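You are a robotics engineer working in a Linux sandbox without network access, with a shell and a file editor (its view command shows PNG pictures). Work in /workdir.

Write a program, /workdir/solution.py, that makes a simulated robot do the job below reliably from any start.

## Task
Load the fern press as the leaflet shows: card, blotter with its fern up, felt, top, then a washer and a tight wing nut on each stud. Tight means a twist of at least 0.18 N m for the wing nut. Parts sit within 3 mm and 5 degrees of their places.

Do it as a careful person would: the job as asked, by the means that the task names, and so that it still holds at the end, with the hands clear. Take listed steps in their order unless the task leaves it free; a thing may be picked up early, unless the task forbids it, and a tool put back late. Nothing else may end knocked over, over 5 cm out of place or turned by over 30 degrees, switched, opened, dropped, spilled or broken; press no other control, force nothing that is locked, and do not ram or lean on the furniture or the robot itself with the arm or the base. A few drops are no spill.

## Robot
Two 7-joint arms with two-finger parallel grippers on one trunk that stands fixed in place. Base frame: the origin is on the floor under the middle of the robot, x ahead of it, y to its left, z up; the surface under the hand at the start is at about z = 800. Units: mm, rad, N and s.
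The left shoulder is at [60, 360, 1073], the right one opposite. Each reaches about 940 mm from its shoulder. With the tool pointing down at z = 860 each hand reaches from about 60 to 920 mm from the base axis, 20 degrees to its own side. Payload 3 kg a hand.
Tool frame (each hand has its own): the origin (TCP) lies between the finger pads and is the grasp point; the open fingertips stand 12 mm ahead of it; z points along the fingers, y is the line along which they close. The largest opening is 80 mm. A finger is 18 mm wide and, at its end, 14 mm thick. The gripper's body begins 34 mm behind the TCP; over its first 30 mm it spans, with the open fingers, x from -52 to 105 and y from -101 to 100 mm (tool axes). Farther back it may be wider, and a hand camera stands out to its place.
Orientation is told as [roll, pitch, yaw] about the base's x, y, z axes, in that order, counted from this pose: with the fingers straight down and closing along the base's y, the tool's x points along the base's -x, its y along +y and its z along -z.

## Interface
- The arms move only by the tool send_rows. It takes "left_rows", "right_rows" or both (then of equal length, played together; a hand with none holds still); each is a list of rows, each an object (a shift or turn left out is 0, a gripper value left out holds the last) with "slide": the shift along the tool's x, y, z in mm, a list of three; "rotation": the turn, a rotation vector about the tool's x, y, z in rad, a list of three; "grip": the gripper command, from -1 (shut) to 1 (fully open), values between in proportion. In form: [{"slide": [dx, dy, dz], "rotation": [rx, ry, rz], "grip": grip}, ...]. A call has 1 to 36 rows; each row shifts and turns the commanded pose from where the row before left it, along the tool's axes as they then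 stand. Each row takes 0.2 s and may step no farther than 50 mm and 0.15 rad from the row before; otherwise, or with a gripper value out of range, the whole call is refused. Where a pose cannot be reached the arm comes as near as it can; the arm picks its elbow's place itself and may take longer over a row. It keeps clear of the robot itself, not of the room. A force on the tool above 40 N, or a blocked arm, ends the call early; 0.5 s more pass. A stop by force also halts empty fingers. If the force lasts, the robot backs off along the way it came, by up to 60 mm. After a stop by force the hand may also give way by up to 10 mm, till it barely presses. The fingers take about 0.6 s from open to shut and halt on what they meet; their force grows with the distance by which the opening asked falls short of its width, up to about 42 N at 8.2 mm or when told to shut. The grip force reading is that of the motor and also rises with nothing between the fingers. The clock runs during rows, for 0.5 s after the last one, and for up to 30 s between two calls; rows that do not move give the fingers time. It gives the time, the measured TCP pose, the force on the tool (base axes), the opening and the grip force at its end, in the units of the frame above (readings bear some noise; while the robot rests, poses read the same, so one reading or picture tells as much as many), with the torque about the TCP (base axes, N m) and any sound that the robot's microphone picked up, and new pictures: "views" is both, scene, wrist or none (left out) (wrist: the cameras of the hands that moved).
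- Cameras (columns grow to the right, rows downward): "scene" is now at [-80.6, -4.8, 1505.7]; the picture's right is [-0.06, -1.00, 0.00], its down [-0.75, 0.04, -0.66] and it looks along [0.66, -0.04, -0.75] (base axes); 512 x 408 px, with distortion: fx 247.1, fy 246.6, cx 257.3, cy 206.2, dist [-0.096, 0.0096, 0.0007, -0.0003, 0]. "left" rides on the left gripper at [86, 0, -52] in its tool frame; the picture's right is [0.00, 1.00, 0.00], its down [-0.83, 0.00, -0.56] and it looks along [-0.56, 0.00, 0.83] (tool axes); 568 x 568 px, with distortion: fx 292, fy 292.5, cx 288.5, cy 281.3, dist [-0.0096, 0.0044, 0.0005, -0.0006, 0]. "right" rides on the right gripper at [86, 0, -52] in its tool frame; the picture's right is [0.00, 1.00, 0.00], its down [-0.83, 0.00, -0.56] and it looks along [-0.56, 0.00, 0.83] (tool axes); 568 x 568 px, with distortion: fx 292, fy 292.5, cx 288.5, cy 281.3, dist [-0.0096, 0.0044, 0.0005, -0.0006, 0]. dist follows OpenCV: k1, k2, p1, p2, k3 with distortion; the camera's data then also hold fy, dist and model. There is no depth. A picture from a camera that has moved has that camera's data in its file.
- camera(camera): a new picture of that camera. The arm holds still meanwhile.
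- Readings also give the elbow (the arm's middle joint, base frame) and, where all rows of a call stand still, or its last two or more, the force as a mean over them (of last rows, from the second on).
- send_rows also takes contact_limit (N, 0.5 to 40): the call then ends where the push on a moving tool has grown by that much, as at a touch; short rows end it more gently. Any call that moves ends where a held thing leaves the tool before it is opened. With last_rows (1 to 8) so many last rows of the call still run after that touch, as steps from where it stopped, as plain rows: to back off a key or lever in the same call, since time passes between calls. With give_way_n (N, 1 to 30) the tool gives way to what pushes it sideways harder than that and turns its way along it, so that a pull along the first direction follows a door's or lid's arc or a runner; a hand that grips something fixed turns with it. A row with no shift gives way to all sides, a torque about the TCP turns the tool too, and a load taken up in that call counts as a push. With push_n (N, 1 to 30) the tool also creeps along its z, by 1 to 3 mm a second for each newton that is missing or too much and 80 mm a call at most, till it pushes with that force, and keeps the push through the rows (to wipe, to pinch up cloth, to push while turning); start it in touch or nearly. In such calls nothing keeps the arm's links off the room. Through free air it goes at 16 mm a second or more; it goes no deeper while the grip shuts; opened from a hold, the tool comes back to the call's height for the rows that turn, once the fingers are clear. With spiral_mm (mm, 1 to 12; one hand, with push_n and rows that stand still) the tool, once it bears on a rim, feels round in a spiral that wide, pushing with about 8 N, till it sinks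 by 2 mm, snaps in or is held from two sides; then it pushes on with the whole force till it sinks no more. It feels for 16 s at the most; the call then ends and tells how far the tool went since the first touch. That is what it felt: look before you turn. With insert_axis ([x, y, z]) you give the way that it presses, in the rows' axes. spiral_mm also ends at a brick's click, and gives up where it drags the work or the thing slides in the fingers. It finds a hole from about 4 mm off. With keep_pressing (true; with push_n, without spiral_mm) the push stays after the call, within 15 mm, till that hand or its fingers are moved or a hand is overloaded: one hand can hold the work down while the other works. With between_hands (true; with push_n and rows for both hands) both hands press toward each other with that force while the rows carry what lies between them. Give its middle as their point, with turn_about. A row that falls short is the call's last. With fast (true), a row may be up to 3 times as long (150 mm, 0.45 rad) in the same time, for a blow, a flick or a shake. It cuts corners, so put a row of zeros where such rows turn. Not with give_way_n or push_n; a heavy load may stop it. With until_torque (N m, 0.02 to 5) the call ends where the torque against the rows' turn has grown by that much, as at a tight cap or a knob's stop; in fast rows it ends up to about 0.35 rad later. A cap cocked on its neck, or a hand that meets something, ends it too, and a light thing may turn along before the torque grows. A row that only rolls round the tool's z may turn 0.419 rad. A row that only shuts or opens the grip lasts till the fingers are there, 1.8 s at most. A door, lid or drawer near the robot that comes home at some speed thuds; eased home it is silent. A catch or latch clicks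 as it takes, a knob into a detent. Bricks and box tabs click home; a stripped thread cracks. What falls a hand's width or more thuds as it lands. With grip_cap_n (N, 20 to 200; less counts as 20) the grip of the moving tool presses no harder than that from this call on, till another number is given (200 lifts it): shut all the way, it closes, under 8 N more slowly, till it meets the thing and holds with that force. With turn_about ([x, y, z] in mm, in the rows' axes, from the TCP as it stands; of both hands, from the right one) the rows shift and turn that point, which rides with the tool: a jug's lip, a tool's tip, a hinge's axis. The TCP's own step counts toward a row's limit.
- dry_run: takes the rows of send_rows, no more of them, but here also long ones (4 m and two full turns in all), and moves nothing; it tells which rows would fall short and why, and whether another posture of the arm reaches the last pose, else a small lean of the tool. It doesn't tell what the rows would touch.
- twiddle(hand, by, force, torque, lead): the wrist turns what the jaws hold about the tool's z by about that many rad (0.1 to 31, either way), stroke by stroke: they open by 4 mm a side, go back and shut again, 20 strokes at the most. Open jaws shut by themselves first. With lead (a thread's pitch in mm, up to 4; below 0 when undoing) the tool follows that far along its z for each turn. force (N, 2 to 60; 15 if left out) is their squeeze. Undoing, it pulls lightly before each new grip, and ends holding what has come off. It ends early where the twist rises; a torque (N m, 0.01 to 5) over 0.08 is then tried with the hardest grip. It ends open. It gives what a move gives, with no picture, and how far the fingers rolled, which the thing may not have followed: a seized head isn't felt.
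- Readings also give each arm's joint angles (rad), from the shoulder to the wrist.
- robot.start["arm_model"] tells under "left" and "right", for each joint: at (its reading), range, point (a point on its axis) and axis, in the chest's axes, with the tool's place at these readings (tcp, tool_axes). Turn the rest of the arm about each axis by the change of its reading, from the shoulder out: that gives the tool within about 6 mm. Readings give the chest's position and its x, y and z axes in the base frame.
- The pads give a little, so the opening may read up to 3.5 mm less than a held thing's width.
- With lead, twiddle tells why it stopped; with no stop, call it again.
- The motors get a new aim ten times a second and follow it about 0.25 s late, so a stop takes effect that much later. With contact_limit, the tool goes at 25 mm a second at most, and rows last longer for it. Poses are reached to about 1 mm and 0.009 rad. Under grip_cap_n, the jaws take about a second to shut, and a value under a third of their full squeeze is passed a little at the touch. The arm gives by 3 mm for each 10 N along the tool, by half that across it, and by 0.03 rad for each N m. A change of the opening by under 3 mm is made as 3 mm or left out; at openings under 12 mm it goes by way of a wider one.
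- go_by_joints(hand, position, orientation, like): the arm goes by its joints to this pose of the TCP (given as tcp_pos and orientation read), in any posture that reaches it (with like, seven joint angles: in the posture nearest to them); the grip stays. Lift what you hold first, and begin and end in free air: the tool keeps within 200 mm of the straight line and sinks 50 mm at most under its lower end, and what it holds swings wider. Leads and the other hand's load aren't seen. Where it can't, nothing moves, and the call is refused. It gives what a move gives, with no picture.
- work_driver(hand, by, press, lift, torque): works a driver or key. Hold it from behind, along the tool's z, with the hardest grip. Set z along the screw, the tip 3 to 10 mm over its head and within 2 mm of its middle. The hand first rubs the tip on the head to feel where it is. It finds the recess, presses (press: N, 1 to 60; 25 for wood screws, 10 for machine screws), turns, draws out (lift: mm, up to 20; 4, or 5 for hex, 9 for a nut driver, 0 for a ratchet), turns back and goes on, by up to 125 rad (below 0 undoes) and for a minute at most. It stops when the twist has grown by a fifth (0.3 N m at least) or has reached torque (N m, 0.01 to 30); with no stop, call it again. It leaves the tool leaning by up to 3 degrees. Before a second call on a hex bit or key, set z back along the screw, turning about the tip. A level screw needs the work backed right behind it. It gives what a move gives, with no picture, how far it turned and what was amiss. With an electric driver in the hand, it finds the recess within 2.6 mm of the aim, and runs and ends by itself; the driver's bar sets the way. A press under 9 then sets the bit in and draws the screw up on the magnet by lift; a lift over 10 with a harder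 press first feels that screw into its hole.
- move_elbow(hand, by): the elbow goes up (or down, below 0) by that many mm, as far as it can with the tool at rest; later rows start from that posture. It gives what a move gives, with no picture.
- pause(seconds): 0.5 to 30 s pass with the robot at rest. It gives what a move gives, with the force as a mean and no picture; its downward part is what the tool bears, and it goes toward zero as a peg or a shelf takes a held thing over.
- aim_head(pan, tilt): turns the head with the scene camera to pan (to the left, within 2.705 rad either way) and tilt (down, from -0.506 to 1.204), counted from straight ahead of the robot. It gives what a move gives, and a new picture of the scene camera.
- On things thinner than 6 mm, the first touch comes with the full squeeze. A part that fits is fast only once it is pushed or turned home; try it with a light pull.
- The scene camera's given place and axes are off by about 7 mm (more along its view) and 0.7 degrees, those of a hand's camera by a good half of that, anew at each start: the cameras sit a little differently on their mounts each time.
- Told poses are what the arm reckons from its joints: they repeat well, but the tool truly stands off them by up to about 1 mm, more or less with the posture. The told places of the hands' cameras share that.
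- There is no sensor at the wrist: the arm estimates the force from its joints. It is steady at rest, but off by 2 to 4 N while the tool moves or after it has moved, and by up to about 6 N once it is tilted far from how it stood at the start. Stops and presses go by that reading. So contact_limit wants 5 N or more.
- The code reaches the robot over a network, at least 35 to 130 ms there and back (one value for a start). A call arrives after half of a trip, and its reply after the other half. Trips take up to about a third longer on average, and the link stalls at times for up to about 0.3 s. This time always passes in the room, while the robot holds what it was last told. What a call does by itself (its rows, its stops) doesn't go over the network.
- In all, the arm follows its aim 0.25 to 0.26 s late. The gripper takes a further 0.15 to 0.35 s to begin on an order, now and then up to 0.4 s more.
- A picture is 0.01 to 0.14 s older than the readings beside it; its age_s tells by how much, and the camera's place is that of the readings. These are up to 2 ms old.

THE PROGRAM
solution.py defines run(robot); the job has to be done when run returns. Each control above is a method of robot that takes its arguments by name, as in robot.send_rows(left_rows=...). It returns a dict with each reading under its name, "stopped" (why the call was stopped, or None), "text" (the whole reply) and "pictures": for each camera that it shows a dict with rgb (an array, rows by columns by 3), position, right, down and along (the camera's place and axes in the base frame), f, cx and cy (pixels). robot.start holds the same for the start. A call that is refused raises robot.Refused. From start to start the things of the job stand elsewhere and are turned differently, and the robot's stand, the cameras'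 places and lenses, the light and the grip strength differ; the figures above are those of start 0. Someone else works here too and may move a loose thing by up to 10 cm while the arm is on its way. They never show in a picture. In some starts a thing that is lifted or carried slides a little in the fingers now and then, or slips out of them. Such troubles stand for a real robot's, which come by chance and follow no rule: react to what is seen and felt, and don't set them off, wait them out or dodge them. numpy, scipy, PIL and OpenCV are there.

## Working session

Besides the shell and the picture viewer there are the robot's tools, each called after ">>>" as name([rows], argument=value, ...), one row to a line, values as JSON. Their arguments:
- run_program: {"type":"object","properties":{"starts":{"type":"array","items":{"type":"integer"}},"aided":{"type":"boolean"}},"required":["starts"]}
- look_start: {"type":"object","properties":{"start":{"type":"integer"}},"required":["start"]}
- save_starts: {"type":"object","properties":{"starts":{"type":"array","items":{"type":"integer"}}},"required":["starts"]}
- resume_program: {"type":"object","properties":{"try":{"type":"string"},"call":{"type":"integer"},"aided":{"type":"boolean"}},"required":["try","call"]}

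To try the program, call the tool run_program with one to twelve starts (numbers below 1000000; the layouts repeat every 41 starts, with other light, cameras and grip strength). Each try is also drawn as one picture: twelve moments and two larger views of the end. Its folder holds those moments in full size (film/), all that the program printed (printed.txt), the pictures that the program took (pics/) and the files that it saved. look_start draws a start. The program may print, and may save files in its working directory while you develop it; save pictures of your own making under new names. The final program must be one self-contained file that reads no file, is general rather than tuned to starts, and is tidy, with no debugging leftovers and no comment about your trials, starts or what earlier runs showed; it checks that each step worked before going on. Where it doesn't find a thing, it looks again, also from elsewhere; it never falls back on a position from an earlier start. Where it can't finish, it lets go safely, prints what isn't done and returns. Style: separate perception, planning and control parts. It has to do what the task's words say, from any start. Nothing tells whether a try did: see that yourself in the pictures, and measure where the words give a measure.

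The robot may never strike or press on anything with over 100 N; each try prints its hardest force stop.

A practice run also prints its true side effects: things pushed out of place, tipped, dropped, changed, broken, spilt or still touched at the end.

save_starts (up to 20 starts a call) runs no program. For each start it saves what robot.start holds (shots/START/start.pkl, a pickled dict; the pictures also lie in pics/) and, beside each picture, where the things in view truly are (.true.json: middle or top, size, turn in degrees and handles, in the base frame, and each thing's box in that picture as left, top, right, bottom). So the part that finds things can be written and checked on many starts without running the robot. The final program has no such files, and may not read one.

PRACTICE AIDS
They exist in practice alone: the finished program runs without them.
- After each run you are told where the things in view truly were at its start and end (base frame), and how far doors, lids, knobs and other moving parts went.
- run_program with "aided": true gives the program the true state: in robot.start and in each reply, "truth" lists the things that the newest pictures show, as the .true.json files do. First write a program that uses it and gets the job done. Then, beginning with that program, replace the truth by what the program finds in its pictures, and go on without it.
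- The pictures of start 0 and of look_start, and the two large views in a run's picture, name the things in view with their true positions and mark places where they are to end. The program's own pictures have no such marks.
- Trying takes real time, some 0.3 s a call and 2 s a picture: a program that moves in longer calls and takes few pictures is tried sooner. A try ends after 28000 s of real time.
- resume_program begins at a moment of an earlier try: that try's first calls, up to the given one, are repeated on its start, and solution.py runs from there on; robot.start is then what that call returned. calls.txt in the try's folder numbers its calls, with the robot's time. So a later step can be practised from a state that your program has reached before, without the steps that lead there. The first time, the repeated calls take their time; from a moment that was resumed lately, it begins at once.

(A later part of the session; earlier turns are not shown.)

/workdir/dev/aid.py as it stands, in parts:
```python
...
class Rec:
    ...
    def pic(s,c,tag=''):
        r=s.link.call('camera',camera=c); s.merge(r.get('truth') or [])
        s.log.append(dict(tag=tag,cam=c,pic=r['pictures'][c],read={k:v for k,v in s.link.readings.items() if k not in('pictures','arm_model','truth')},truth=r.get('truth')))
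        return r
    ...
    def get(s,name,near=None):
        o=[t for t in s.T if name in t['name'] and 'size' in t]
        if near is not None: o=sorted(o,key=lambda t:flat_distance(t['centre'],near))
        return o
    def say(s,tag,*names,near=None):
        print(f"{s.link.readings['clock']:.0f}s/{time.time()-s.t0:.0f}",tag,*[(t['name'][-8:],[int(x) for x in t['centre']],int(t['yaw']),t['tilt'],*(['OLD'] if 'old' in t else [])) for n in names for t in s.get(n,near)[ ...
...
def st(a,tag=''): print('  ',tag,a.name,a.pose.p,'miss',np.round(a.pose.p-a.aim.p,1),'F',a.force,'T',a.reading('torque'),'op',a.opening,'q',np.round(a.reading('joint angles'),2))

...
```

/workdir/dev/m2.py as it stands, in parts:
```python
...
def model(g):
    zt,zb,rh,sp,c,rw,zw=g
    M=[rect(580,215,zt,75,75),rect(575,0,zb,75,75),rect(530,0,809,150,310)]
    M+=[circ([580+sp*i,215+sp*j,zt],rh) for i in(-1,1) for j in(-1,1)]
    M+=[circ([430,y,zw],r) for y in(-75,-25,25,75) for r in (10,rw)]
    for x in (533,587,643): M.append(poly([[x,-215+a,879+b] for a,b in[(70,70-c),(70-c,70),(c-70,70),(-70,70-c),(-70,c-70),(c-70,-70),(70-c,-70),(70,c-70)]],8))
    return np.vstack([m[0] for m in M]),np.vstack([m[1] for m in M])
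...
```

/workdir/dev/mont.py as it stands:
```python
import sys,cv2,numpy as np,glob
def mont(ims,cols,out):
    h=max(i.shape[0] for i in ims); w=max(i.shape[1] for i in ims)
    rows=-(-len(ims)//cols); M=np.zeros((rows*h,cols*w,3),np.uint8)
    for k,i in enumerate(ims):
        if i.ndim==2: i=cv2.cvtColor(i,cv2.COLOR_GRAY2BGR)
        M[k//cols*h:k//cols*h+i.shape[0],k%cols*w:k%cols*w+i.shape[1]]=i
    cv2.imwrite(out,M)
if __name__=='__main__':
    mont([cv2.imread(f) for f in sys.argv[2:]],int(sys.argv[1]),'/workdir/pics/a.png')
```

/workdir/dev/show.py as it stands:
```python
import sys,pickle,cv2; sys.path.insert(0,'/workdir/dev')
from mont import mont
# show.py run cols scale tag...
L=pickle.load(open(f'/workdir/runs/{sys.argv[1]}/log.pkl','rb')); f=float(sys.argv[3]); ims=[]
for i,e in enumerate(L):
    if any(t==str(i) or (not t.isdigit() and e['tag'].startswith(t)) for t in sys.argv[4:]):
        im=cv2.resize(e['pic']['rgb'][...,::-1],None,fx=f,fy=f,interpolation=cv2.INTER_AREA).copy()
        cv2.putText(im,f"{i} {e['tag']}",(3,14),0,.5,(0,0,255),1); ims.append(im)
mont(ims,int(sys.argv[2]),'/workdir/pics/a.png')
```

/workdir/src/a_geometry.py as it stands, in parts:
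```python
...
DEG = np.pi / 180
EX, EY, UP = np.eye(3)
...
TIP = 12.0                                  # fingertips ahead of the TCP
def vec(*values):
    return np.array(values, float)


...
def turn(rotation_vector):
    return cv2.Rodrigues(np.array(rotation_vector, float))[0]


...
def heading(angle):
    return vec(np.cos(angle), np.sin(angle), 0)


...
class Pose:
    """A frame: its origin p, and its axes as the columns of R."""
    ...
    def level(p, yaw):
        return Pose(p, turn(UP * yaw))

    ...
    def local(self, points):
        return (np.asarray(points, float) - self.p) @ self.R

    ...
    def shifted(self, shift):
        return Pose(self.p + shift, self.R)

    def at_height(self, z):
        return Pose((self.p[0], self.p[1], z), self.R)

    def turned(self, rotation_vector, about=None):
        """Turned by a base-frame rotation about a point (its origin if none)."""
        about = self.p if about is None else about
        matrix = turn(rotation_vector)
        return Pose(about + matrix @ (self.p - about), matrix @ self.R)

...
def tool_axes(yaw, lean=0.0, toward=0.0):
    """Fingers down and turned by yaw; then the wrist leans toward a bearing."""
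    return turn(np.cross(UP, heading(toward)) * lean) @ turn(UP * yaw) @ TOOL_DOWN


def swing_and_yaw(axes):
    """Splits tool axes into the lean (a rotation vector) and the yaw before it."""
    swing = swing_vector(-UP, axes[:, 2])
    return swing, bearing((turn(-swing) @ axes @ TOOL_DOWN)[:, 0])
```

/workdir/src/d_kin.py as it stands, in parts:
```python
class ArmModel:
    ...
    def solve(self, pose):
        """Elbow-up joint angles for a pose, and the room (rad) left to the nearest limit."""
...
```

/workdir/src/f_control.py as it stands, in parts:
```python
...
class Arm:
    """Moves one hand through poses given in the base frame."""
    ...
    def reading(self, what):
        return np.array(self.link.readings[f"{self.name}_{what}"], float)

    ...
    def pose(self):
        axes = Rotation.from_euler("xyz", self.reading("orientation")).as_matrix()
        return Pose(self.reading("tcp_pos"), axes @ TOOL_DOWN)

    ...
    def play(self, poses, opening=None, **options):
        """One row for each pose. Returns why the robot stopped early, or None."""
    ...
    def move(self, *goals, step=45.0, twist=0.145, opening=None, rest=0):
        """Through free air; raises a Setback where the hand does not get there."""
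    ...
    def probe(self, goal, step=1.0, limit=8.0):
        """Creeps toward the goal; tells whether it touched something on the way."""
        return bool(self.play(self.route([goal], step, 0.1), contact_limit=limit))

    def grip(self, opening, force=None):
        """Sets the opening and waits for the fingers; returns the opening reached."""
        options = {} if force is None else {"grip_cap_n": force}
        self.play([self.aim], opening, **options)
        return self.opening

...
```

View /workdir/pics/a.png

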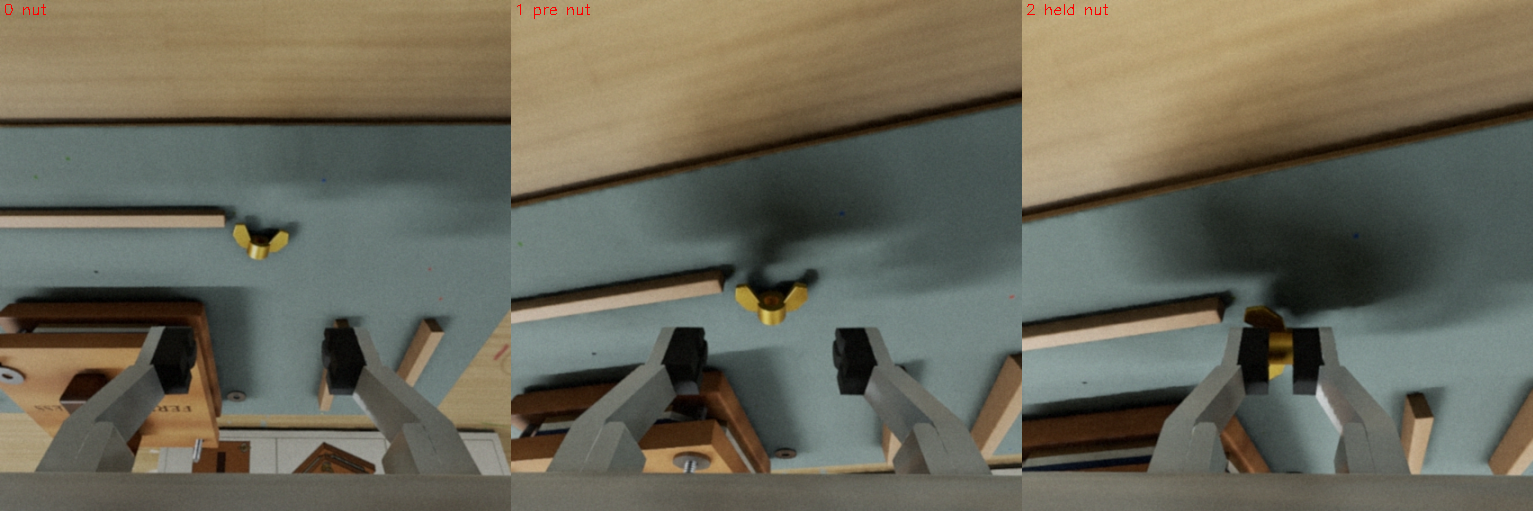

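```bash
cd /workdir && cat > dev/e5.py <<'EOF'
def body(link,rec):
    L=Arm(link,'left'); a=Arm(link,'right'); c_=a.name
    B=Pose.level((630,0,809.3),0)
    def basepose(z): rec.pic('scene'); return rec.pose('press base',z)
    L.move(L.aim.at_height(1000),Pose((400,470,1130),tool_axes(0)))
    a.move(Pose((564,-224,900),tool_axes(0)),opening=50); rec.pic(c_,'nut'); rec.say('nut','nut',near=(564,-224))
    ax=tool_axes(16*DEG); axis=heading(16*DEG)
    g=Pose(vec(564,-224,809.3+TIP+1.5)+axis*3.5,ax)
    a.move(g.shifted(UP*30)); rec.pic(c_,'pre nut'); a.move(g,step=10); a.grip(0); st(a,'nut'); a.move(g.shifted(UP*20),step=10); rec.pic(c_,'held nut'); rec.say('held','nut',near=g.p)
    # wings point along -tool x (box side); turn so that they point to -y
    s=Pose(B((-90,-240,TIP+2)),tool_axes(-90*DEG))
    a.move(s.shifted(UP*20),s,step=20); a.grip(50); rec.pic(c_,'put nut'); rec.say('put','nut',near=s.p)
    c=s.p+UP*(7-TIP-2)
    ax=tool_axes(-90*DEG,24*DEG,90*DEG); g=Pose(c-ax[:,2]*(TIP-3)+UP*.5,ax)
    a.move(g.shifted(UP*10)); a.probe(g,step=2); a.grip(0); st(a,'tilted'); a.move(g.shifted(UP*25),step=10); rec.pic(c_,'held nut'); rec.say('held','nut',near=g.p)
EOF
python - <<'EOF'
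import sys; sys.path.insert(0,'/workdir/src')
from a_geometry import *
ax=tool_axes(-90*DEG,24*DEG,90*DEG); print(ax.round(2)); print((turn(EX*72*DEG)@ax).round(2)); print(turn(EX*72*DEG)@EY)
EOF
```

```text
[[-0.    1.   -0.  ]
 [ 0.91  0.   -0.41]
 [-0.41 -0.   -0.91]]
[[-0.    1.   -0.  ]
 [ 0.67  0.    0.74]
 [ 0.74  0.   -0.67]]
[0.         0.30901699 0.95105652]
```

```bash
cd /workdir && sed -i 's/tool_axes(-90\*DEG,24\*DEG,90\*DEG)/tool_axes(90*DEG,24*DEG,-90*DEG)/; s/    a.move(g.shifted(UP\*10)); a.probe/    a.move(s.shifted(UP*30),g.shifted(UP*30),g.shifted(UP*10)); a.probe/' dev/e5.py && cat >> dev/e5.py <<'EOF'
    f=g.turned(-EX*72*DEG,c).shifted(UP*(13*.95+7*.31-7+1))
    a.move(f.shifted(UP*15)); a.probe(f,step=2); st(a,'stand'); rec.pic(c_,'stand nut'); rec.say('held','nut',near=g.p)
    a.grip(50); a.move(f.shifted(UP*30)); rec.pic(c_,'stood nut'); rec.say('stood','nut',near=g.p)
    n=rec.pose('nut',809.3,g.p)
    g=Pose(n.p+UP*(TIP+1.5),tool_axes(0)); a.move(g.shifted(UP*40),opening=30); rec.pic(c_,'pre up nut'); a.move(g,step=10); a.grip(0); st(a,'boss')
    base=basepose(867); e=Pose(base((-60,60,TIP+1.5)),tool_axes(135*DEG))
    a.move(g.at_height(900),e.at_height(900),e.shifted(UP*5),step=25,rest=1); rec.pic(a.name,'held up nut'); rec.say('over','nut','washer','press base',near=e.p)
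    d=rec.pose('washer',0,e.p).p-rec.pose('nut',0,e.p).p; e=e.shifted(d); a.move(e.shifted(UP*3),rest=1); rec.pic(a.name,'held up nut'); rec.say('over','nut','washer',near=e.p)
    a.probe(e.shifted(-UP*12),step=1); st(a,'nut down')
    for k in range(17):
        p=a.aim.p.copy(); a.move(Pose(p,tool_axes(135*DEG))) if k==0 else 0; a.aim=Pose(p,tool_axes(135*DEG))
        r=a.play([Pose(p-UP*.5*i/8,tool_axes(135*DEG-np.pi*i/8)) for i in range(1,9)],until_torque=.25); st(a,f'stroke {k} {a.pose.yaw/DEG:.0f}')
        if k%4==0 or r: rec.pic('scene'); rec.pic(c_,'screw'); rec.say('screw','nut','press base','press top',near=e.p)
        if r: return
        a.grip(46); a.play([Pose(p-UP*.5,tool_axes(135*DEG-np.pi*i/8)) for i in range(7,-1,-1)]); a.grip(0)
EOF
cat src/a_geometry.py src/d_kin.py src/f_control.py dev/aid.py dev/e5.py > solution.py
```

```text
(no output)
```

>>> resume_program(try="011_start4", call=168, aided=true)

```text
start 4: the program ran to its end; ended at 303 s after 47 calls; force stops 0; side effects: fern base is still touched; picture: runs/014_start4/film.png
truly, at the start (base frame, mm): brown backing card middle [745.0, -215.0, 879.0], turned -90.0 degrees; fern blotter middle [635.0, -215.0, 879.0], turned -90.0 degrees; blue felt pad middle [690.0, -215.0, 879.0], turned -90.0 degrees; press top middle [680.0, 215.0, 839.0], turned -90.0 degrees; washer middle [530.0, 75.0, 818.0], turned -90.0 degrees; washer middle [530.0, 25.0, 818.0], turned -90.0 degrees; washer middle [530.0, -25.0, 818.0], turned -90.0 degrees; washer middle [530.0, -75.0, 818.0], turned -90.0 degrees; wing nut middle [543.0, 116.0, 816.0], turned -101.0 degrees; wing nut middle [486.0, -89.0, 816.0], turned 22.0 degrees; wing nut middle [507.0, -137.0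, 816.0], turned 57.0 degrees; wing nut middle [564.0, -224.0, 816.0], turned 106.0 degrees; fern press board middle [630.0, 0.0, 814.0], turned -90.0 degrees; press base middle [675.0, 0.0, 838.0], turned -90.0 degrees; fern press leaflet middle [925.0, 201.0, 933.0], turned -90.0 degrees
truly, at the end (base frame, mm): brown backing card middle [684.0, 2.0, 828.0], turned -96.0 degrees; fern blotter middle [684.0, 2.0, 832.0], turned 83.0 degrees; blue felt pad middle [683.0, 2.0, 837.0], turned -96.0 degrees; press top middle [682.0, 3.0, 856.0], turned -96.0 degrees; washer middle [630.0, 70.0, 853.0], turned -114.0 degrees; washer middle [630.0, -47.0, 853.0], turned -75.0 degrees; washer middle [546.0, -83.0, 810.0], turned -62.0 degrees; wing nut middle [543.0, 114.0, 816.0], turned -101.0 degrees; wing nut middle [487.0, -87.0, 816.0], turned 22.0 degrees; wing nut middle [505.0, -138.0, 816.0], turned 57.0 degrees; wing nut middle [570.0, 71.0, 818.0], turned -159.0 degrees; fern press board middle [630.0, 1.0, 814.0], turned -90.0 degrees; press base middle [682.0, 3.0, 838.0], turned -97.0 degrees; fern press leaflet middle [925.0, 201.0, 933.0], turned -90.0 degrees; dish of linseed oil middle [1040.0, -80.0, 811.0], turned 90.0 degrees
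truly, parts that move: top plan chest drawer slides from 0 (shut) to 613 (open) mm: 0 at the start, 0 to 0 on the way, 0 at the end
```

```bash
cd /workdir && tail -n +2 runs/014_start4/out.txt | cut -c1-130
```

```text
241s/6 nut ('wing nut', [564, -224, 816], 106, 90)
   nut right [ 567.7 -223.1  823. ] miss [ 0.3 -0.1  0.2] F [-1.3  1.4  2.2] T [-0.09 -0.22  0.16] op 32.6 q [ 0.01  0.39  0.23  2
247s/12 held ('wing nut', [564, -224, 836], 105, 90)
251s/18 put ('wing nut', [542, -237, 816], -1, 90)
   tilted right [ 540.2 -243.6  825.2] miss [0.2 0.1 0.2] F [-1.7  1.3  0.9] T [-0.04 -0.25 -0.05] op 0.0 q [-0.56  0.41  0.71  2.
262s/27 held ('wing nut', [514, -211, 816], -161, 90)
   stand right [ 539.9 -232.8  830.4] miss [-0.1  0.  -0.6] F [0.5 0.5 0. ] T [-0.01  0.05  0.23] op 0.0 q [ 0.34  0.5   0.15  2.0
267s/31 held ('wing nut', [514, -211, 816], -161, 90)
269s/33 stood ('wing nut', [514, -211, 816], -161, 90)
   boss right [ 514.1 -210.6  822. ] miss [ 0.1  0.3 -0.6] F [-1.2  1.7  1.6] T [-0.16  0.03  0.07] op 13.0 q [ 0.16  0.29  0.14  
281s/49 over ('wing nut', [608, 59, 879], -14, 102) ('washer', [615, 59, 853], -113, 0) ('ess base', [675, -1, 838], -90, 0)
282s/51 over ('wing nut', [615, 59, 877], -14, 102) ('washer', [615, 59, 853], -113, 0)
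   !! send_rows ["stopped in row 9 (right hand): the force on the tool changed by as much as was asked; the commanded pose now lie
   nut down right [622.3  59.4 880.2] miss [0. 0. 0.] F [-1.7  2.5 -1.3] T [-0.28 -0.28  0.13] op 13.0 q [ 0.24  0.76  0.5   1.55 
   stroke 0 136 right [621.4  59.5 880.4] miss [-0.9  0.1  0.7] F [-1.1  1.2  1. ] T [ 0.02 -0.09 -0.07] op 13.0 q [ 0.7   0.68 -0
288s/65 screw ('wing nut', [629, 59, 874], 166, 102) ('ess base', [675, 0, 838], -90, 0) ('ress top', [676, 0, 856], -90, 0)
   stroke 1 135 right [621.3  58.1 880.3] miss [-1.  -1.3  1.1] F [-2.6 -4.1  4.5] T [0.04 0.03 0.02] op 2.0 q [ 0.7   0.68 -0.07 
   !! send_rows ['stopped in row 6 (right hand): the held thing left the tool; the commanded pose is now the measured one']
   stroke 2 -158 right [621.9  58.9 878.2] miss [0. 0. 0.] F [-0.2  1.2  1. ] T [-0.12 -0.07  0.08] op 0.0 q [ 0.52  0.69  0.14  1
303s/95 screw ('wing nut', [570, 71, 818], -159, 180) ('ess base', [682, 3, 838], -97, 0) ('ress top', [682, 3, 856], -96, 0)
```

```bash
cd /workdir && python dev/show.py 014_start4 3 0.8 1 2 3 4 6 7
```

```text
(no output)
```

View /workdir/pics/a.png

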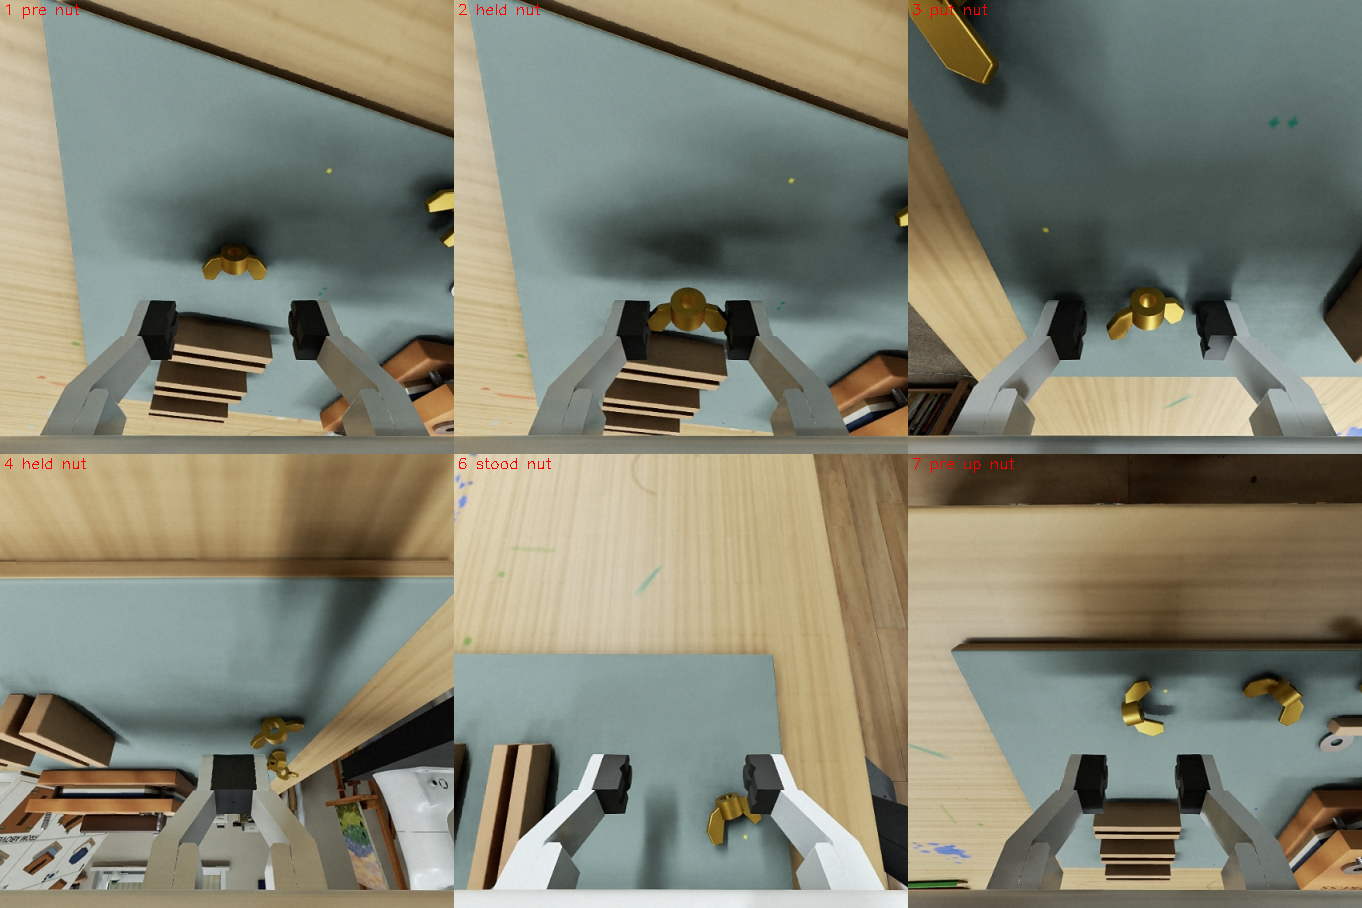

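```bash
cd /workdir && python - <<'EOF'
s=open('dev/e5.py').read()
i=s.index("    ax=tool_axes(16*DEG)"); j=s.index("    base=basepose(867)")
new='''    ax=tool_axes(196*DEG); axis=heading(16*DEG)
    g=Pose(vec(564,-224,809.3+TIP+1)+axis*2.5,ax); bottom=g.local(vec(564,-224,816.3)-axis*9.5)
    a.move(g.shifted(UP*70)); rec.pic(c_,'pre nut'); a.move(g,step=10); a.grip(0,20); st(a,'nut'); a.move(g.shifted(UP*100),step=20); rec.pic(c_,'held nut'); rec.say('held','nut',near=g.p)
    base=basepose(851.5); spot=base((0,-50,0))
    ax=tool_axes(-90*DEG,80*DEG,-90*DEG); f=Pose(spot+UP*1.2-ax@bottom,ax)
    a.move(Pose(f.p,tool_axes(-90*DEG)).at_height(960),f.at_height(960)); st(a,'leaned'); print(a.model.solve(f)); a.move(f.shifted(UP*6),step=20); rec.pic('scene','leaned'); a.probe(f.shifted(-UP*1),step=1); st(a,'stand'); rec.pic(c_,'stand nut'); rec.say('held','nut',near=spot)
    a.grip(50,200); a.move(f.at_height(940)); rec.pic(c_,'stood nut'); rec.say('stood','nut',near=spot)
    n=rec.pose('nut',851.5,spot)
    g=Pose(n.p+UP*(TIP+1.5),tool_axes(0)); a.move(g.at_height(940),g.shifted(UP*40),opening=30); rec.pic(c_,'pre up nut'); a.move(g,step=10); a.grip(0); st(a,'boss')
'''
open('dev/e5.py','w').write(s[:i]+new+s[j:])
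EOF
cat src/a_geometry.py src/d_kin.py src/f_control.py dev/aid.py dev/e5.py > solution.py
```

```text
(no output)
```

>>> resume_program(try="011_start4", call=168, aided=true)

```text
start 4: the program ran to its end; ended at 310 s after 47 calls; force stops 0; side effects: fern nut is still touched; picture: runs/015_start4/film.png
truly, at the start (base frame, mm): brown backing card middle [745.0, -215.0, 879.0], turned -90.0 degrees; fern blotter middle [635.0, -215.0, 879.0], turned -90.0 degrees; blue felt pad middle [690.0, -215.0, 879.0], turned -90.0 degrees; press top middle [680.0, 215.0, 839.0], turned -90.0 degrees; washer middle [530.0, 75.0, 818.0], turned -90.0 degrees; washer middle [530.0, 25.0, 818.0], turned -90.0 degrees; washer middle [530.0, -25.0, 818.0], turned -90.0 degrees; washer middle [530.0, -75.0, 818.0], turned -90.0 degrees; wing nut middle [543.0, 116.0, 816.0], turned -101.0 degrees; wing nut middle [486.0, -89.0, 816.0], turned 22.0 degrees; wing nut middle [507.0, -137.0, 816.0], turned 57.0 degrees; wing nut middle [564.0, -224.0, 816.0], turned 106.0 degrees; fern press board middle [630.0, 0.0, 814.0], turned -90.0 degrees; press base middle [675.0, 0.0, 838.0], turned -90.0 degrees; fern press leaflet middle [925.0, 201.0, 933.0], turned -90.0 degrees
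truly, at the end (base frame, mm): brown backing card middle [679.0, -1.0, 828.0], turned -90.0 degrees; fern blotter middle [679.0, -1.0, 832.0], turned 90.0 degrees; blue felt pad middle [679.0, -1.0, 837.0], turned -90.0 degrees; press top middle [677.0, -1.0, 856.0], turned -90.0 degrees; washer middle [617.0, 59.0, 853.0], turned -114.0 degrees; washer middle [546.0, -83.0, 810.0], turned -62.0 degrees; wing nut middle [543.0, 116.0, 816.0], turned -101.0 degrees; wing nut middle [488.0, -88.0, 816.0], turned 22.0 degrees; wing nut middle [507.0, -137.0, 816.0], turned 57.0 degrees; wing nut middle [617.0, 59.0, 868.0], turned 86.0 degrees; fern press board middle [630.0, 0.0, 814.0], turned -90.0 degrees; press base middle [677.0, -1.0, 838.0], turned -90.0 degrees; fern press leaflet middle [925.0, 201.0, 933.0], turned -90.0 degrees
truly, parts that move: top plan chest drawer slides from 0 (shut) to 613 (open) mm: 0 at the start, 0 to 0 on the way, 0 at the end
```

```bash
cd /workdir && tail -n +2 runs/015_start4/out.txt | cut -c1-170
```

```text
240s/5 nut ('wing nut', [564, -224, 816], 106, 90)
   nut right [ 566.3 -223.1  822.1] miss [-0.1  0.2 -0.2] F [-1.6  1.4  0. ] T [-0.19 -0.24  0.05] op 32.9 q [-0.31  0.44  0.53  2.29 -0.47  0.51 -2.83]
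252s/15 held ('wing nut', [565, -224, 917], 106, 90)
   leaned right [675.4 -54.6 961.2] miss [-0.4  0.2  1. ] F [-0.9  2.  -0.8] T [ 0.18 -0.19 -0.17] op 32.9 q [-0.28  0.69  0.58  1.8   1.34  1.06  0.78]
(array([0.06414593, 0.80508275, 0.16361855, 1.72029948, 1.54391634, 1.22995098, 0.6327572 ]), np.float64(0.9227972474082118))
   stand right [675.7 -54.8 865.3] miss [-0.2  0.   0.7] F [-2.1  2.3  0.1] T [0.18 0.01 0.01] op 32.9 q [-0.24  0.89  0.54  1.73  1.32  1.02  0.66]
267s/33 held ('wing nut', [675, -50, 862], 180, 10)
269s/36 stood ('wing nut', [675, -51, 861], 179, 0)
   boss right [674.9 -51.1 865.5] miss [-0.1 -0.1  0.4] F [-0.6  1.4  0.6] T [-0.09 -0.08  0.15] op 13.0 q [ 0.36  0.67  0.13  1.64 -0.11  0.84  0.53]
281s/49 over ('wing nut', [613, 58, 882], -46, 0) ('washer', [616, 59, 853], -113, 0) ('ess base', [675, -1, 838], -89, 0)
282s/51 over ('wing nut', [616, 59, 879], -46, 0) ('washer', [616, 59, 853], -113, 0)
   !! send_rows ["stopped in row 8 (right hand): the force on the tool changed by as much as was asked; the commanded pose now lies on the row's line, as far along as the
   nut down right [616.1  58.7 880.3] miss [0. 0. 0.] F [-2.6 -0.8  0.3] T [ 0.07 -0.4   0.16] op 13.0 q [ 0.2   0.75  0.55  1.58 -0.46  0.94 -1.46]
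   stroke 0 135 right [616.4  59.3 879.9] miss [0.3 0.6 0.1] F [-2.6  4.6 -0.5] T [-0.08 -0.21  0.  ] op 13.0 q [ 0.66  0.67 -0.02  1.6   0.02  0.87  1.41]
288s/65 screw ('wing nut', [617, 59, 876], 134, 0) ('ess base', [677, -1, 838], -90, 0) ('ress top', [677, 0, 856], -90, 0)
   stroke 1 135 right [616.2  58.9 879.2] miss [ 0.1  0.2 -0.1] F [-0.7  2.  -0.5] T [ 0.05 -0.06 -0.03] op 12.6 q [ 0.68  0.67 -0.04  1.6   0.03  0.87  1.42]
   stroke 2 135 right [616.4  59.2 878.2] miss [ 0.3  0.5 -0.6] F [-1.3 -1.  -0.2] T [ 0.17 -0.18  0.02] op 12.4 q [ 0.66  0.67 -0.02  1.6   0.02  0.87  1.42]
   !! send_rows ['stopped in row 3 (right hand): the torque grew by the amount asked; the commanded pose is now the measured one']
   stroke 3 -95 right [616.7  59.2 878.1] miss [0. 0. 0.] F [-2.2  2.1 -0.5] T [-0.09 -0.15  0.11] op 12.6 q [ 0.33  0.71  0.38  1.59 -0.31  0.89 -0.66]
310s/102 screw ('wing nut', [617, 59, 868], 86, 0) ('ess base', [677, -1, 838], -90, 0) ('ress top', [677, -1, 856], -90, 0)
```

```bash
cd /workdir && tail -n 3 runs/015_start4/calls.txt
cat > dev/e6.py <<'EOF'
def body(link,rec):
    a=Arm(link,'right'); c_=a.name; p=a.pose.p.copy()
    def tz(): return a.reading('torque')[2]
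    a.move(Pose(p,tool_axes(-45*DEG)))
    for k in range(14):
        p=p-UP*.5
        a.grip(46); a.aim=Pose(a.aim.p,tool_axes(-45*DEG)); a.play([Pose(p,tool_axes(135*DEG-np.pi*i/8)) for i in range(7,-1,-1)]); a.grip(0)
        r=a.play([Pose(p-UP*.5*i/8,tool_axes(135*DEG-np.pi*i/8)) for i in range(1,9)],until_torque=.45); st(a,f'stroke {k} {swing_and_yaw(a.pose.R)[1]/DEG:.0f}')
        if k>6 or r: rec.pic('scene'); rec.pic(c_,'screw'); rec.say('screw','nut','press base','press top',near=p)
        if r: return
EOF
cat src/a_geometry.py src/d_kin.py src/f_control.py dev/aid.py dev/e6.py > solution.py
```

```text
213 309.9 s send_rows
214 309.9 s camera
215 310.1 s camera
```

>>> resume_program(try="015_start4", call=213, aided=true)

```text
start 4: the program ran to its end; ended at 396 s after 53 calls; force stops 0; side effects: fern nut is still touched; picture: runs/016_start4/film.png
truly, at the start (base frame, mm): brown backing card middle [745.0, -215.0, 879.0], turned -90.0 degrees; fern blotter middle [635.0, -215.0, 879.0], turned -90.0 degrees; blue felt pad middle [690.0, -215.0, 879.0], turned -90.0 degrees; press top middle [680.0, 215.0, 839.0], turned -90.0 degrees; washer middle [530.0, 75.0, 818.0], turned -90.0 degrees; washer middle [530.0, 25.0, 818.0], turned -90.0 degrees; washer middle [530.0, -25.0, 818.0], turned -90.0 degrees; washer middle [530.0, -75.0, 818.0], turned -90.0 degrees; wing nut middle [543.0, 116.0, 816.0], turned -101.0 degrees; wing nut middle [486.0, -89.0, 816.0], turned 22.0 degrees; wing nut middle [507.0, -137.0, 816.0], turned 57.0 degrees; wing nut middle [564.0, -224.0, 816.0], turned 106.0 degrees; fern press board middle [630.0, 0.0, 814.0], turned -90.0 degrees; press base middle [675.0, 0.0, 838.0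], turned -90.0 degrees; fern press leaflet middle [925.0, 201.0, 933.0], turned -90.0 degrees
truly, at the end (base frame, mm): brown backing card middle [640.0, -26.0, 828.0], turned -121.0 degrees; fern blotter middle [640.0, -26.0, 832.0], turned 59.0 degrees; blue felt pad middle [639.0, -26.0, 837.0], turned -121.0 degrees; press top middle [638.0, -24.0, 856.0], turned -121.0 degrees; washer middle [617.0, 58.0, 852.0], turned -152.0 degrees; washer middle [604.0, -45.0, 853.0], turned -113.0 degrees; washer middle [738.0, 90.0, 810.0], turned -43.0 degrees; washer middle [546.0, -83.0, 810.0], turned -62.0 degrees; wing nut middle [543.0, 116.0, 816.0], turned -101.0 degrees; wing nut middle [488.0, -88.0, 816.0], turned 22.0 degrees; wing nut middle [507.0, -137.0, 816.0], turned 57.0 degrees; wing nut middle [617.0, 58.0, 863.0], turned -100.0 degrees; fern press board middle [630.0, 0.0, 814.0], turned -90.0 degrees; press base middle [638.0, -24.0, 838.0], turned -121.0 degrees; fern press leaflet middle [925.0, 201.0, 933.0], turned -90.0 degrees
truly, parts that move: top plan chest drawer slides from 0 (shut) to 613 (open) mm: 0 at the start, 0 to 0 on the way, 0 at the end
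```

```bash
cd /workdir; ls runs | tail -3; tail -n +2 $(ls -d runs/*_start4 | tail -1)/out.txt | cut -c1-130
```

```text
014_start4
015_start4
016_start4
   stroke 0 -45 right [616.5  58.9 877. ] miss [-0.1 -0.2 -0.3] F [-2.2  2.  -0.2] T [-0.13 -0.2   0.07] op 12.6 q [ 0.68  0.68 -0
   stroke 1 -45 right [616.6  59.2 876.2] miss [ 0.   0.1 -0.6] F [-0.9  1.1 -0.7] T [ 0.12 -0.3   0.1 ] op 12.6 q [ 0.69  0.68 -0
   stroke 2 -45 right [616.6  59.7 875.7] miss [ 0.   0.6 -0.6] F [-0.3  2.  -0.8] T [ 0.14 -0.15 -0.14] op 12.6 q [ 0.7   0.68 -0
   stroke 3 -46 right [616.5  58.8 874.6] miss [-0.1 -0.3 -1.2] F [-2.9  0.4  0.5] T [ 0.   -0.2   0.01] op 12.4 q [ 0.68  0.68 -0
   stroke 4 -46 right [616.6  59.7 874.4] miss [ 0.   0.6 -0.9] F [-0.8  3.8  1.4] T [ 0.03 -0.17  0.02] op 12.6 q [ 0.69  0.68 -0
   stroke 5 -45 right [617.   59.6 873.6] miss [ 0.4  0.5 -1.2] F [-2.2 -0.2  2.9] T [ 0.14 -0.25 -0.11] op 12.6 q [ 0.7   0.68 -0
   stroke 6 -46 right [616.9  59.2 872.8] miss [ 0.3  0.1 -1.5] F [-5.   0.3  4. ] T [ 0.   -0.38  0.  ] op 12.4 q [ 0.68  0.68 -0
   stroke 7 -45 right [616.7  59.3 871.4] miss [ 0.1  0.2 -2.4] F [-1.2  1.3  0.7] T [-0.12 -0.25  0.01] op 12.8 q [ 0.69  0.68 -0
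373s/103 screw ('wing nut', [617, 59, 864], -45, 0) ('ess base', [677, -1, 838], -90, 0) ('ress top', [677, -1, 856], -90, 0)
   stroke 8 -45 right [616.8  58.7 870.8] miss [ 0.2 -0.4 -2.5] F [-1.9  1.  -0.4] T [ 0.01 -0.32  0.01] op 12.8 q [ 0.7   0.69 -0
380s/117 screw ('wing nut', [616, 59, 863], 135, 0) ('ess base', [677, -1, 838], -90, 0) ('ress top', [677, -1, 856], -90, 0)
   stroke 9 -45 right [617.6  59.  870.1] miss [ 1.  -0.1 -2.7] F [ 2.3  1.7 -0.4] T [-0.19 -0.18  0.25] op 12.2 q [ 0.7   0.69 -0
388s/138 screw ('wing nut', [617, 59, 863], -19, 0) ('ess base', [637, -24, 838], -121, 0) ('ress top', [638, -24, 856], -121, 1)
   !! send_rows ['stopped in row 5 (right hand): the torque grew by the amount asked; the commanded pose is now the measured one']
   stroke 10 60 right [616.9  58.9 869.8] miss [0. 0. 0.] F [-4.3  0.1  5.6] T [-0.14 -0.02 -0.14] op 12.2 q [ 0.42  0.7   0.27  1
396s/157 screw ('wing nut', [617, 58, 863], -100, 0) ('ess base', [638, -24, 838], -121, 0) ('ress top', [638, -24, 856], -121, 1)
```

```bash
cd /workdir && tail -n 19 runs/016_start4/calls.txt | tr '\n' ';'
cat > dev/e6.py <<'EOF'
def body(link,rec):
    a=Arm(link,'right'); c_=a.name; p=a.pose.p.copy()
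    def tz(): return a.reading('torque')[2]
    a.grip(0)
    a.play([a.aim]*4,push_n=15); a.aim=a.pose; st(a,'push'); p=a.aim.p.copy()
    for i in range(1,19):
        r=a.play([a.aim.turned(-UP*12*DEG)]); rec.pic(c_)
        rec.say(f'{swing_and_yaw(a.pose.R)[1]/DEG:.0f} {a.pose.p} F {a.force} T {tz()} op {a.opening}','nut','press top',near=p)
EOF
cat src/a_geometry.py src/d_kin.py src/f_control.py dev/aid.py dev/e6.py > solution.py
```

```text
248 372.9 s camera;249 374.1 s send_rows;250 376.3 s send_rows;251 378.0 s send_rows;252 380.1 s send_rows;253 380.2 s camera;254 380.4 s camera;255 381.6 s send_rows;256 383.8 s send_rows;257 385.4 s send_rows;258 388.1 s send_rows;259 388.1 s camera;260 388.2 s camera;261 389.6 s send_rows;262 391.9 s send_rows;263 393.5 s send_rows;264 395.5 s send_rows;265 395.6 s camera;266 395.7 s camera;
```

>>> resume_program(try="016_start4", call=256, aided=true)

```text
start 4: the program ran to its end; ended at 404 s after 38 calls; force stops 0; side effects: fern nut is still touched; picture: runs/017_start4/film.png
truly, at the start (base frame, mm): brown backing card middle [745.0, -215.0, 879.0], turned -90.0 degrees; fern blotter middle [635.0, -215.0, 879.0], turned -90.0 degrees; blue felt pad middle [690.0, -215.0, 879.0], turned -90.0 degrees; press top middle [680.0, 215.0, 839.0], turned -90.0 degrees; washer middle [530.0, 75.0, 818.0], turned -90.0 degrees; washer middle [530.0, 25.0, 818.0], turned -90.0 degrees; washer middle [530.0, -25.0, 818.0], turned -90.0 degrees; washer middle [530.0, -75.0, 818.0], turned -90.0 degrees; wing nut middle [543.0, 116.0, 816.0], turned -101.0 degrees; wing nut middle [486.0, -89.0, 816.0], turned 22.0 degrees; wing nut middle [507.0, -137.0, 816.0], turned 57.0 degrees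; wing nut middle [564.0, -224.0, 816.0], turned 106.0 degrees; fern press board middle [630.0, 0.0, 814.0], turned -90.0 degrees; press base middle [675.0, 0.0, 838.0], turned -90.0 degrees; fern press leaflet middle [925.0, 201.0, 933.0], turned -90.0 degrees
truly, at the end (base frame, mm): brown backing card middle [679.0, -1.0, 828.0], turned -90.0 degrees; fern blotter middle [679.0, -1.0, 832.0], turned 90.0 degrees; blue felt pad middle [679.0, -1.0, 837.0], turned -90.0 degrees; press top middle [678.0, -1.0, 855.0], turned -90.0 degrees; washer middle [617.0, 58.0, 852.0], turned -118.0 degrees; washer middle [630.0, -58.0, 852.0], turned -69.0 degrees; washer middle [738.0, 90.0, 810.0], turned -43.0 degrees; washer middle [547.0, -83.0, 810.0], turned -62.0 degrees; wing nut middle [543.0, 114.0, 816.0], turned -101.0 degrees; wing nut middle [488.0, -88.0, 816.0], turned 22.0 degrees; wing nut middle [506.0, -138.0, 816.0], turned 57.0 degrees; wing nut middle [617.0, 59.0, 863.0], turned -74.0 degrees; fern press board middle [630.0, 0.0, 814.0], turned -90.0 degrees; press base middle [677.0, -1.0, 838.0], turned -90.0 degrees; fern press leaflet middle [925.0, 201.0, 933.0], turned -90.0 degrees
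```

```bash
cd /workdir; tail -n +2 $(ls -d runs/*_start4 | tail -1)/out.txt | cut -c1-190
```

```text
   push right [616.9  59.3 870.5] miss [0. 0. 0.] F [-6.8  0.2 14.2] T [-0.44 -0.22  0.06] op 12.8 q [ 0.23  0.76  0.5   1.58 -0.44  0.92 -1.46]
388s/16 123 [616.9  59.4 870.4] F [-6.4 -3.3 13.6] T 0.09 op 12.8 ('wing nut', [617, 59, 863], 123, 0) ('ress top', [677, -1, 856], -90, 0)
389s/21 111 [617.   59.5 870.2] F [-6.2 -3.  12.2] T 0.03 op 12.8 ('wing nut', [617, 59, 863], 111, 0) ('ress top', [677, -1, 856], -90, 0)
390s/27 99 [617.   59.7 870.1] F [-5.4 -3.  14.2] T 0.06 op 12.8 ('wing nut', [617, 59, 863], 99, 0) ('ress top', [678, -1, 856], -90, 0)
390s/32 87 [617.   59.7 870. ] F [-3.3  0.2 12.4] T -0.01 op 12.8 ('wing nut', [617, 59, 863], 88, 0) ('ress top', [678, -1, 856], -90, 0)
391s/38 75 [617.1  59.8 869.9] F [-3.4 -1.3 12.4] T 0.06 op 12.8 ('wing nut', [617, 59, 863], 76, 0) ('ress top', [678, -1, 856], -90, 0)
392s/43 63 [617.1  59.8 869.8] F [-4.4 -0.8 11.9] T 0.03 op 12.8 ('wing nut', [617, 59, 863], 64, 0) ('ress top', [678, -1, 856], -90, 0)
393s/50 51 [617.3  59.7 869.6] F [-2.  -2.4 11. ] T 0.02 op 12.8 ('wing nut', [617, 59, 863], 53, 0) ('ress top', [678, -1, 856], -90, 0)
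394s/55 39 [617.3  59.7 869.5] F [-2.9  0.1 11.5] T 0.07 op 12.8 ('wing nut', [617, 59, 863], 41, 0) ('ress top', [678, -1, 856], -90, 0)
395s/60 27 [617.4  59.7 869.4] F [-2.7  0.5  9.9] T 0.08 op 12.8 ('wing nut', [617, 59, 863], 29, 0) ('ress top', [678, -1, 855], -90, 0)
396s/67 15 [617.4  59.7 869.3] F [-0.4 -0.3 10.6] T -0.06 op 12.8 ('wing nut', [617, 59, 863], 18, 0) ('ress top', [678, -1, 855], -90, 0)
397s/72 3 [617.4  59.6 869.2] F [-1.2  1.1 10.7] T 0.06 op 12.8 ('wing nut', [617, 59, 863], 7, 0) ('ress top', [678, -1, 855], -90, 0)
398s/78 -9 [617.4  59.6 869.1] F [-2.6  0.6 10.3] T 0.13 op 12.8 ('wing nut', [617, 59, 863], -5, 0) ('ress top', [678, -1, 855], -90, 0)
399s/84 -21 [617.4  59.6 869.1] F [-0.8  1.1 10.5] T 0.07 op 12.8 ('wing nut', [617, 59, 863], -17, 0) ('ress top', [678, -1, 855], -90, 0)
400s/90 -33 [617.1  59.5 869. ] F [-2.8  1.4 10.2] T 0.13 op 12.8 ('wing nut', [617, 59, 863], -28, 0) ('ress top', [678, -1, 855], -90, 0)
401s/96 -45 [617.1  59.5 869. ] F [-3.7 -1.1  9.9] T 0.1 op 12.8 ('wing nut', [617, 59, 863], -40, 0) ('ress top', [678, -1, 855], -90, 0)
402s/102 -57 [617.1  59.4 868.9] F [-5.5 -4.3 10.4] T 0.05 op 12.8 ('wing nut', [617, 59, 863], -51, 0) ('ress top', [678, -1, 855], -90, 0)
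403s/109 -69 [617.1  59.4 868.9] F [-4.4 -1.1 10.2] T 0.04 op 12.8 ('wing nut', [617, 59, 863], -63, 0) ('ress top', [678, -1, 855], -90, 0)
404s/115 -81 [617.1  59.4 868.8] F [-3.7  2.1 10.3] T 0.11 op 12.6 ('wing nut', [617, 59, 863], -74, 0) ('ress top', [678, -1, 855], -90, 0)
```

```bash
cd /workdir && tail -n 2 runs/017_start4/calls.txt | tr '\n' ';'
cat > dev/e6.py <<'EOF'
def body(link,rec):
    a=Arm(link,'right'); c_=a.name; p=vec(617,59.2,873)
    def tz(): return a.reading('torque')[2]
    y=-74+180
    for k in range(3):
        a.grip(46); a.aim=a.pose; a.move(Pose(p,tool_axes(y*DEG)),twist=.145); a.grip(0); st(a,'grip')
        a.play([a.aim]*4,push_n=15); a.aim=a.pose; st(a,'push')
        for i in range(1,10):
            r=a.play([a.aim.turned(-UP*20*DEG)])
            if i%3==0: rec.pic(c_)
            rec.say(f'{swing_and_yaw(a.pose.R)[1]/DEG:.0f} {a.pose.p} F {a.force} T {tz()} op {a.opening}',*(['nut','press top'] if i%3==0 else []),near=p)
        y=rec.get('nut',p)[0]['yaw']%180
        if y<30: y+=180
EOF
cat src/a_geometry.py src/d_kin.py src/f_control.py dev/aid.py dev/e6.py > solution.py
```

```text
293 403.6 s send_rows;294 403.7 s camera;
```

>>> resume_program(try="017_start4", call=293, aided=true)

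```text
start 4: the program ran to its end; ended at 459 s after 48 calls; force stops 0; side effects: none; picture: runs/018_start4/film.png
truly, at the start (base frame, mm): brown backing card middle [745.0, -215.0, 879.0], turned -90.0 degrees; fern blotter middle [635.0, -215.0, 879.0], turned -90.0 degrees; blue felt pad middle [690.0, -215.0, 879.0], turned -90.0 degrees; press top middle [680.0, 215.0, 839.0], turned -90.0 degrees; washer middle [530.0, 75.0, 818.0], turned -90.0 degrees; washer middle [530.0, 25.0, 818.0], turned -90.0 degrees; washer middle [530.0, -25.0, 818.0], turned -90.0 degrees; washer middle [530.0, -75.0, 818.0], turned -90.0 degrees; wing nut middle [543.0, 116.0, 816.0], turned -101.0 degrees; wing nut middle [486.0, -89.0, 816.0], turned 22.0 degrees; wing nut middle [507.0, -137.0, 816.0], turned 57.0 degrees; wing nut middle [564.0, -224.0, 816.0], turned 106.0 degrees; fern press board middle [630.0, 0.0, 814.0], turned -90.0 degrees; press base middle [675.0, 0.0, 838.0], turned -90.0 degrees; fern press leaflet middle [925.0, 201.0, 933.0], turned -90.0 degrees
truly, at the end (base frame, mm): brown backing card middle [529.0, -3.0, 828.0], turned 170.0 degrees; fern blotter middle [529.0, -3.0, 832.0], turned -10.0 degrees; blue felt pad middle [529.0, -2.0, 840.0], turned 170.0 degrees; press top middle [531.0, 0.0, 859.0], turned 170.0 degrees; washer middle [599.0, 49.0, 852.0], turned 141.0 degrees; washer middle [680.0, 94.0, 810.0], turned -53.0 degrees; wing nut middle [490.0, 150.0, 816.0], turned -110.0 degrees; wing nut middle [401.0, -38.0, 816.0], turned 12.0 degrees; wing nut middle [411.0, -91.0, 816.0], turned 47.0 degrees; wing nut middle [599.0, 49.0, 863.0], turned -19.0 degrees; fern press board middle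 [555.0, 24.0, 814.0], turned -100.0 degrees; press base middle [530.0, 0.0, 838.0], turned 170.0 degrees; fern press leaflet middle [925.0, 201.0, 933.0], turned -90.0 degrees
```

```bash
cd /workdir; tail -n +2 $(ls -d runs/*_start4 | tail -1)/out.txt | cut -c1-190
```

```text
   grip right [616.7  59.3 867.9] miss [0.2 0.9 0.7] F [-2.8  0.6  6.2] T [-0.23 -0.06 -0.06] op 12.4 q [ 0.3   0.74  0.41  1.58 -0.35  0.9  -1.01]
   push right [616.8  59.4 867.6] miss [0. 0. 0.] F [-7.2 -3.3 14.5] T [-0.08 -0.17  0.  ] op 12.2 q [ 0.3   0.74  0.41  1.58 -0.35  0.89 -1.01]
415s/52 86 [616.7  59.5 867.4] F [-6.8 -2.8 16.2] T 0.05 op 12.2
416s/56 66 [616.8  59.6 867.3] F [-7.4 -1.6 14.2] T -0.04 op 12.2
417s/62 46 [616.8  59.7 867.1] F [-6.7 -1.6 13.5] T 0.01 op 12.2 ('wing nut', [617, 60, 863], -110, 0) ('ress top', [673, -4, 855], -93, 0)
418s/67 26 [616.8  59.9 866.9] F [-4.7 -0.6 14.3] T 0.06 op 12.2
419s/72 6 [616.6  59.9 866.8] F [-4.8 -1.6 15.8] T 0.01 op 12.2
420s/79 -14 [616.7  60.  866.7] F [-4.3 -1.1 12.3] T -0.02 op 12.2 ('wing nut', [617, 60, 862], -170, 0) ('ress top', [674, -4, 855], -93, 0)
421s/84 -34 [616.8  60.1 866.5] F [-4.4 -0.5 13.6] T -0.01 op 12.2
421s/89 -54 [617.   60.2 866.2] F [-5.6  0.9 12.9] T 0.04 op 12.2
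422s/96 -74 [617.2  60.2 865.7] F [-5.  -0.5 11.9] T 0.06 op 12.4 ('wing nut', [617, 60, 862], 133, 0) ('ress top', [674, -4, 855], -94, 0)
   grip right [616.8  59.4 867.3] miss [0.2 0.8 0.9] F [-6.6 -1.3  7.6] T [-0.01 -0.5  -0.17] op 12.8 q [ 0.25  0.76  0.48  1.58 -0.42  0.91 -1.43]
   push right [616.8  59.5 866.5] miss [0. 0. 0.] F [-6.7 -3.1 13.7] T [ 0.03 -0.38 -0.06] op 12.8 q [ 0.25  0.76  0.48  1.58 -0.43  0.91 -1.43]
434s/160 113 [616.7  59.  865.7] F [-5.3 -0.1 11.3] T 0.06 op 12.2
434s/164 93 [616.3  59.1 865.6] F [-5.7 -0.3 13.1] T 0.12 op 12.2
435s/168 73 [615.9  59.1 865.6] F [-9.4 -1.5 14. ] T 0.07 op 12.2 ('wing nut', [616, 60, 862], 95, 0) ('ress top', [673, -3, 856], -93, 1)
436s/172 53 [615.6  59.3 865.6] F [-8.4 -2.1 12.5] T 0.12 op 12.2
437s/175 34 [616.5  59.9 865.4] F [-5.4  0.8 10.7] T 0.19 op 12.4
438s/180 13 [618.1  60.2 865.3] F [-1.2  1.  10.7] T 0.22 op 12.4 ('wing nut', [619, 60, 862], 40, 0) ('ress top', [640, -22, 855], -120, 0)
439s/184 -5 [618.4  59.7 865.3] F [-1.  -0.6 12. ] T 1.29 op 15.7
439s/189 -25 [619.4  58.6 865.4] F [ 1.1 -1.   9.7] T 1.0 op 15.8
440s/195 -46 [618.9  58.8 865.4] F [-4.5 -4.5 10.7] T 0.47 op 13.1 ('wing nut', [619, 58, 862], -16, 0) ('ress top', [564, -6, 855], -176, 0)
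   grip right [615.3  59.5 867.9] miss [ 0.9 -0.3  1.1] F [1.8 0.  0. ] T [-0.08 -0.07  0.02] op 12.4 q [ 0.18  0.78  0.57  1.58 -0.5   0.93 -1.92]
   push right [615.1  60.  866.5] miss [0. 0. 0.] F [-2.5 -2.6 13. ] T [-0.11 -0.19 -0.1 ] op 12.4 q [ 0.18  0.79  0.57  1.58 -0.5   0.92 -1.91]
452s/271 143 [615.9  61.4 865.5] F [-2.7 -2.9 13.2] T -0.03 op 12.6
452s/276 124 [616.9  61.5 865.5] F [ 2.4  1.1 12.4] T 0.68 op 13.7
453s/282 104 [616.8  61.3 865.1] F [ 1.5 -1.3  9.1] T 0.66 op 19.1 ('wing nut', [620, 58, 862], -30, 0) ('ress top', [551, 10, 857], 169, 1)
454s/287 84 [616.4  64.7 865.1] F [3.2 8.3 8.4] T 0.49 op 21.4
455s/291 63 [616.8  64.4 865.1] F [4.3 7.6 9.8] T 0.2 op 22.1
   !! send_rows ['stopped in row 1 (right hand): the held thing left the tool; the commanded pose is now the measured one']
456s/301 43 [615.9  61.8 865.3] F [-1.2  0.   0.6] T 0.01 op 0.0 ('wing nut', [605, 49, 862], -29, 0) ('ress top', [536, 1, 857], 169, 1)
457s/307 22 [616.4  62.5 865.8] F [1.3 1.6 2.6] T 0.04 op 0.0
458s/315 3 [618.7  61.4 866.3] F [5.8 3.3 0.7] T 0.07 op 0.0
459s/323 -18 [618.2  60.2 866.2] F [5.9 1.8 1. ] T 0.08 op 0.0 ('wing nut', [599, 49, 863], -19, 1) ('ress top', [530, 0, 858], 170, 2)
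```

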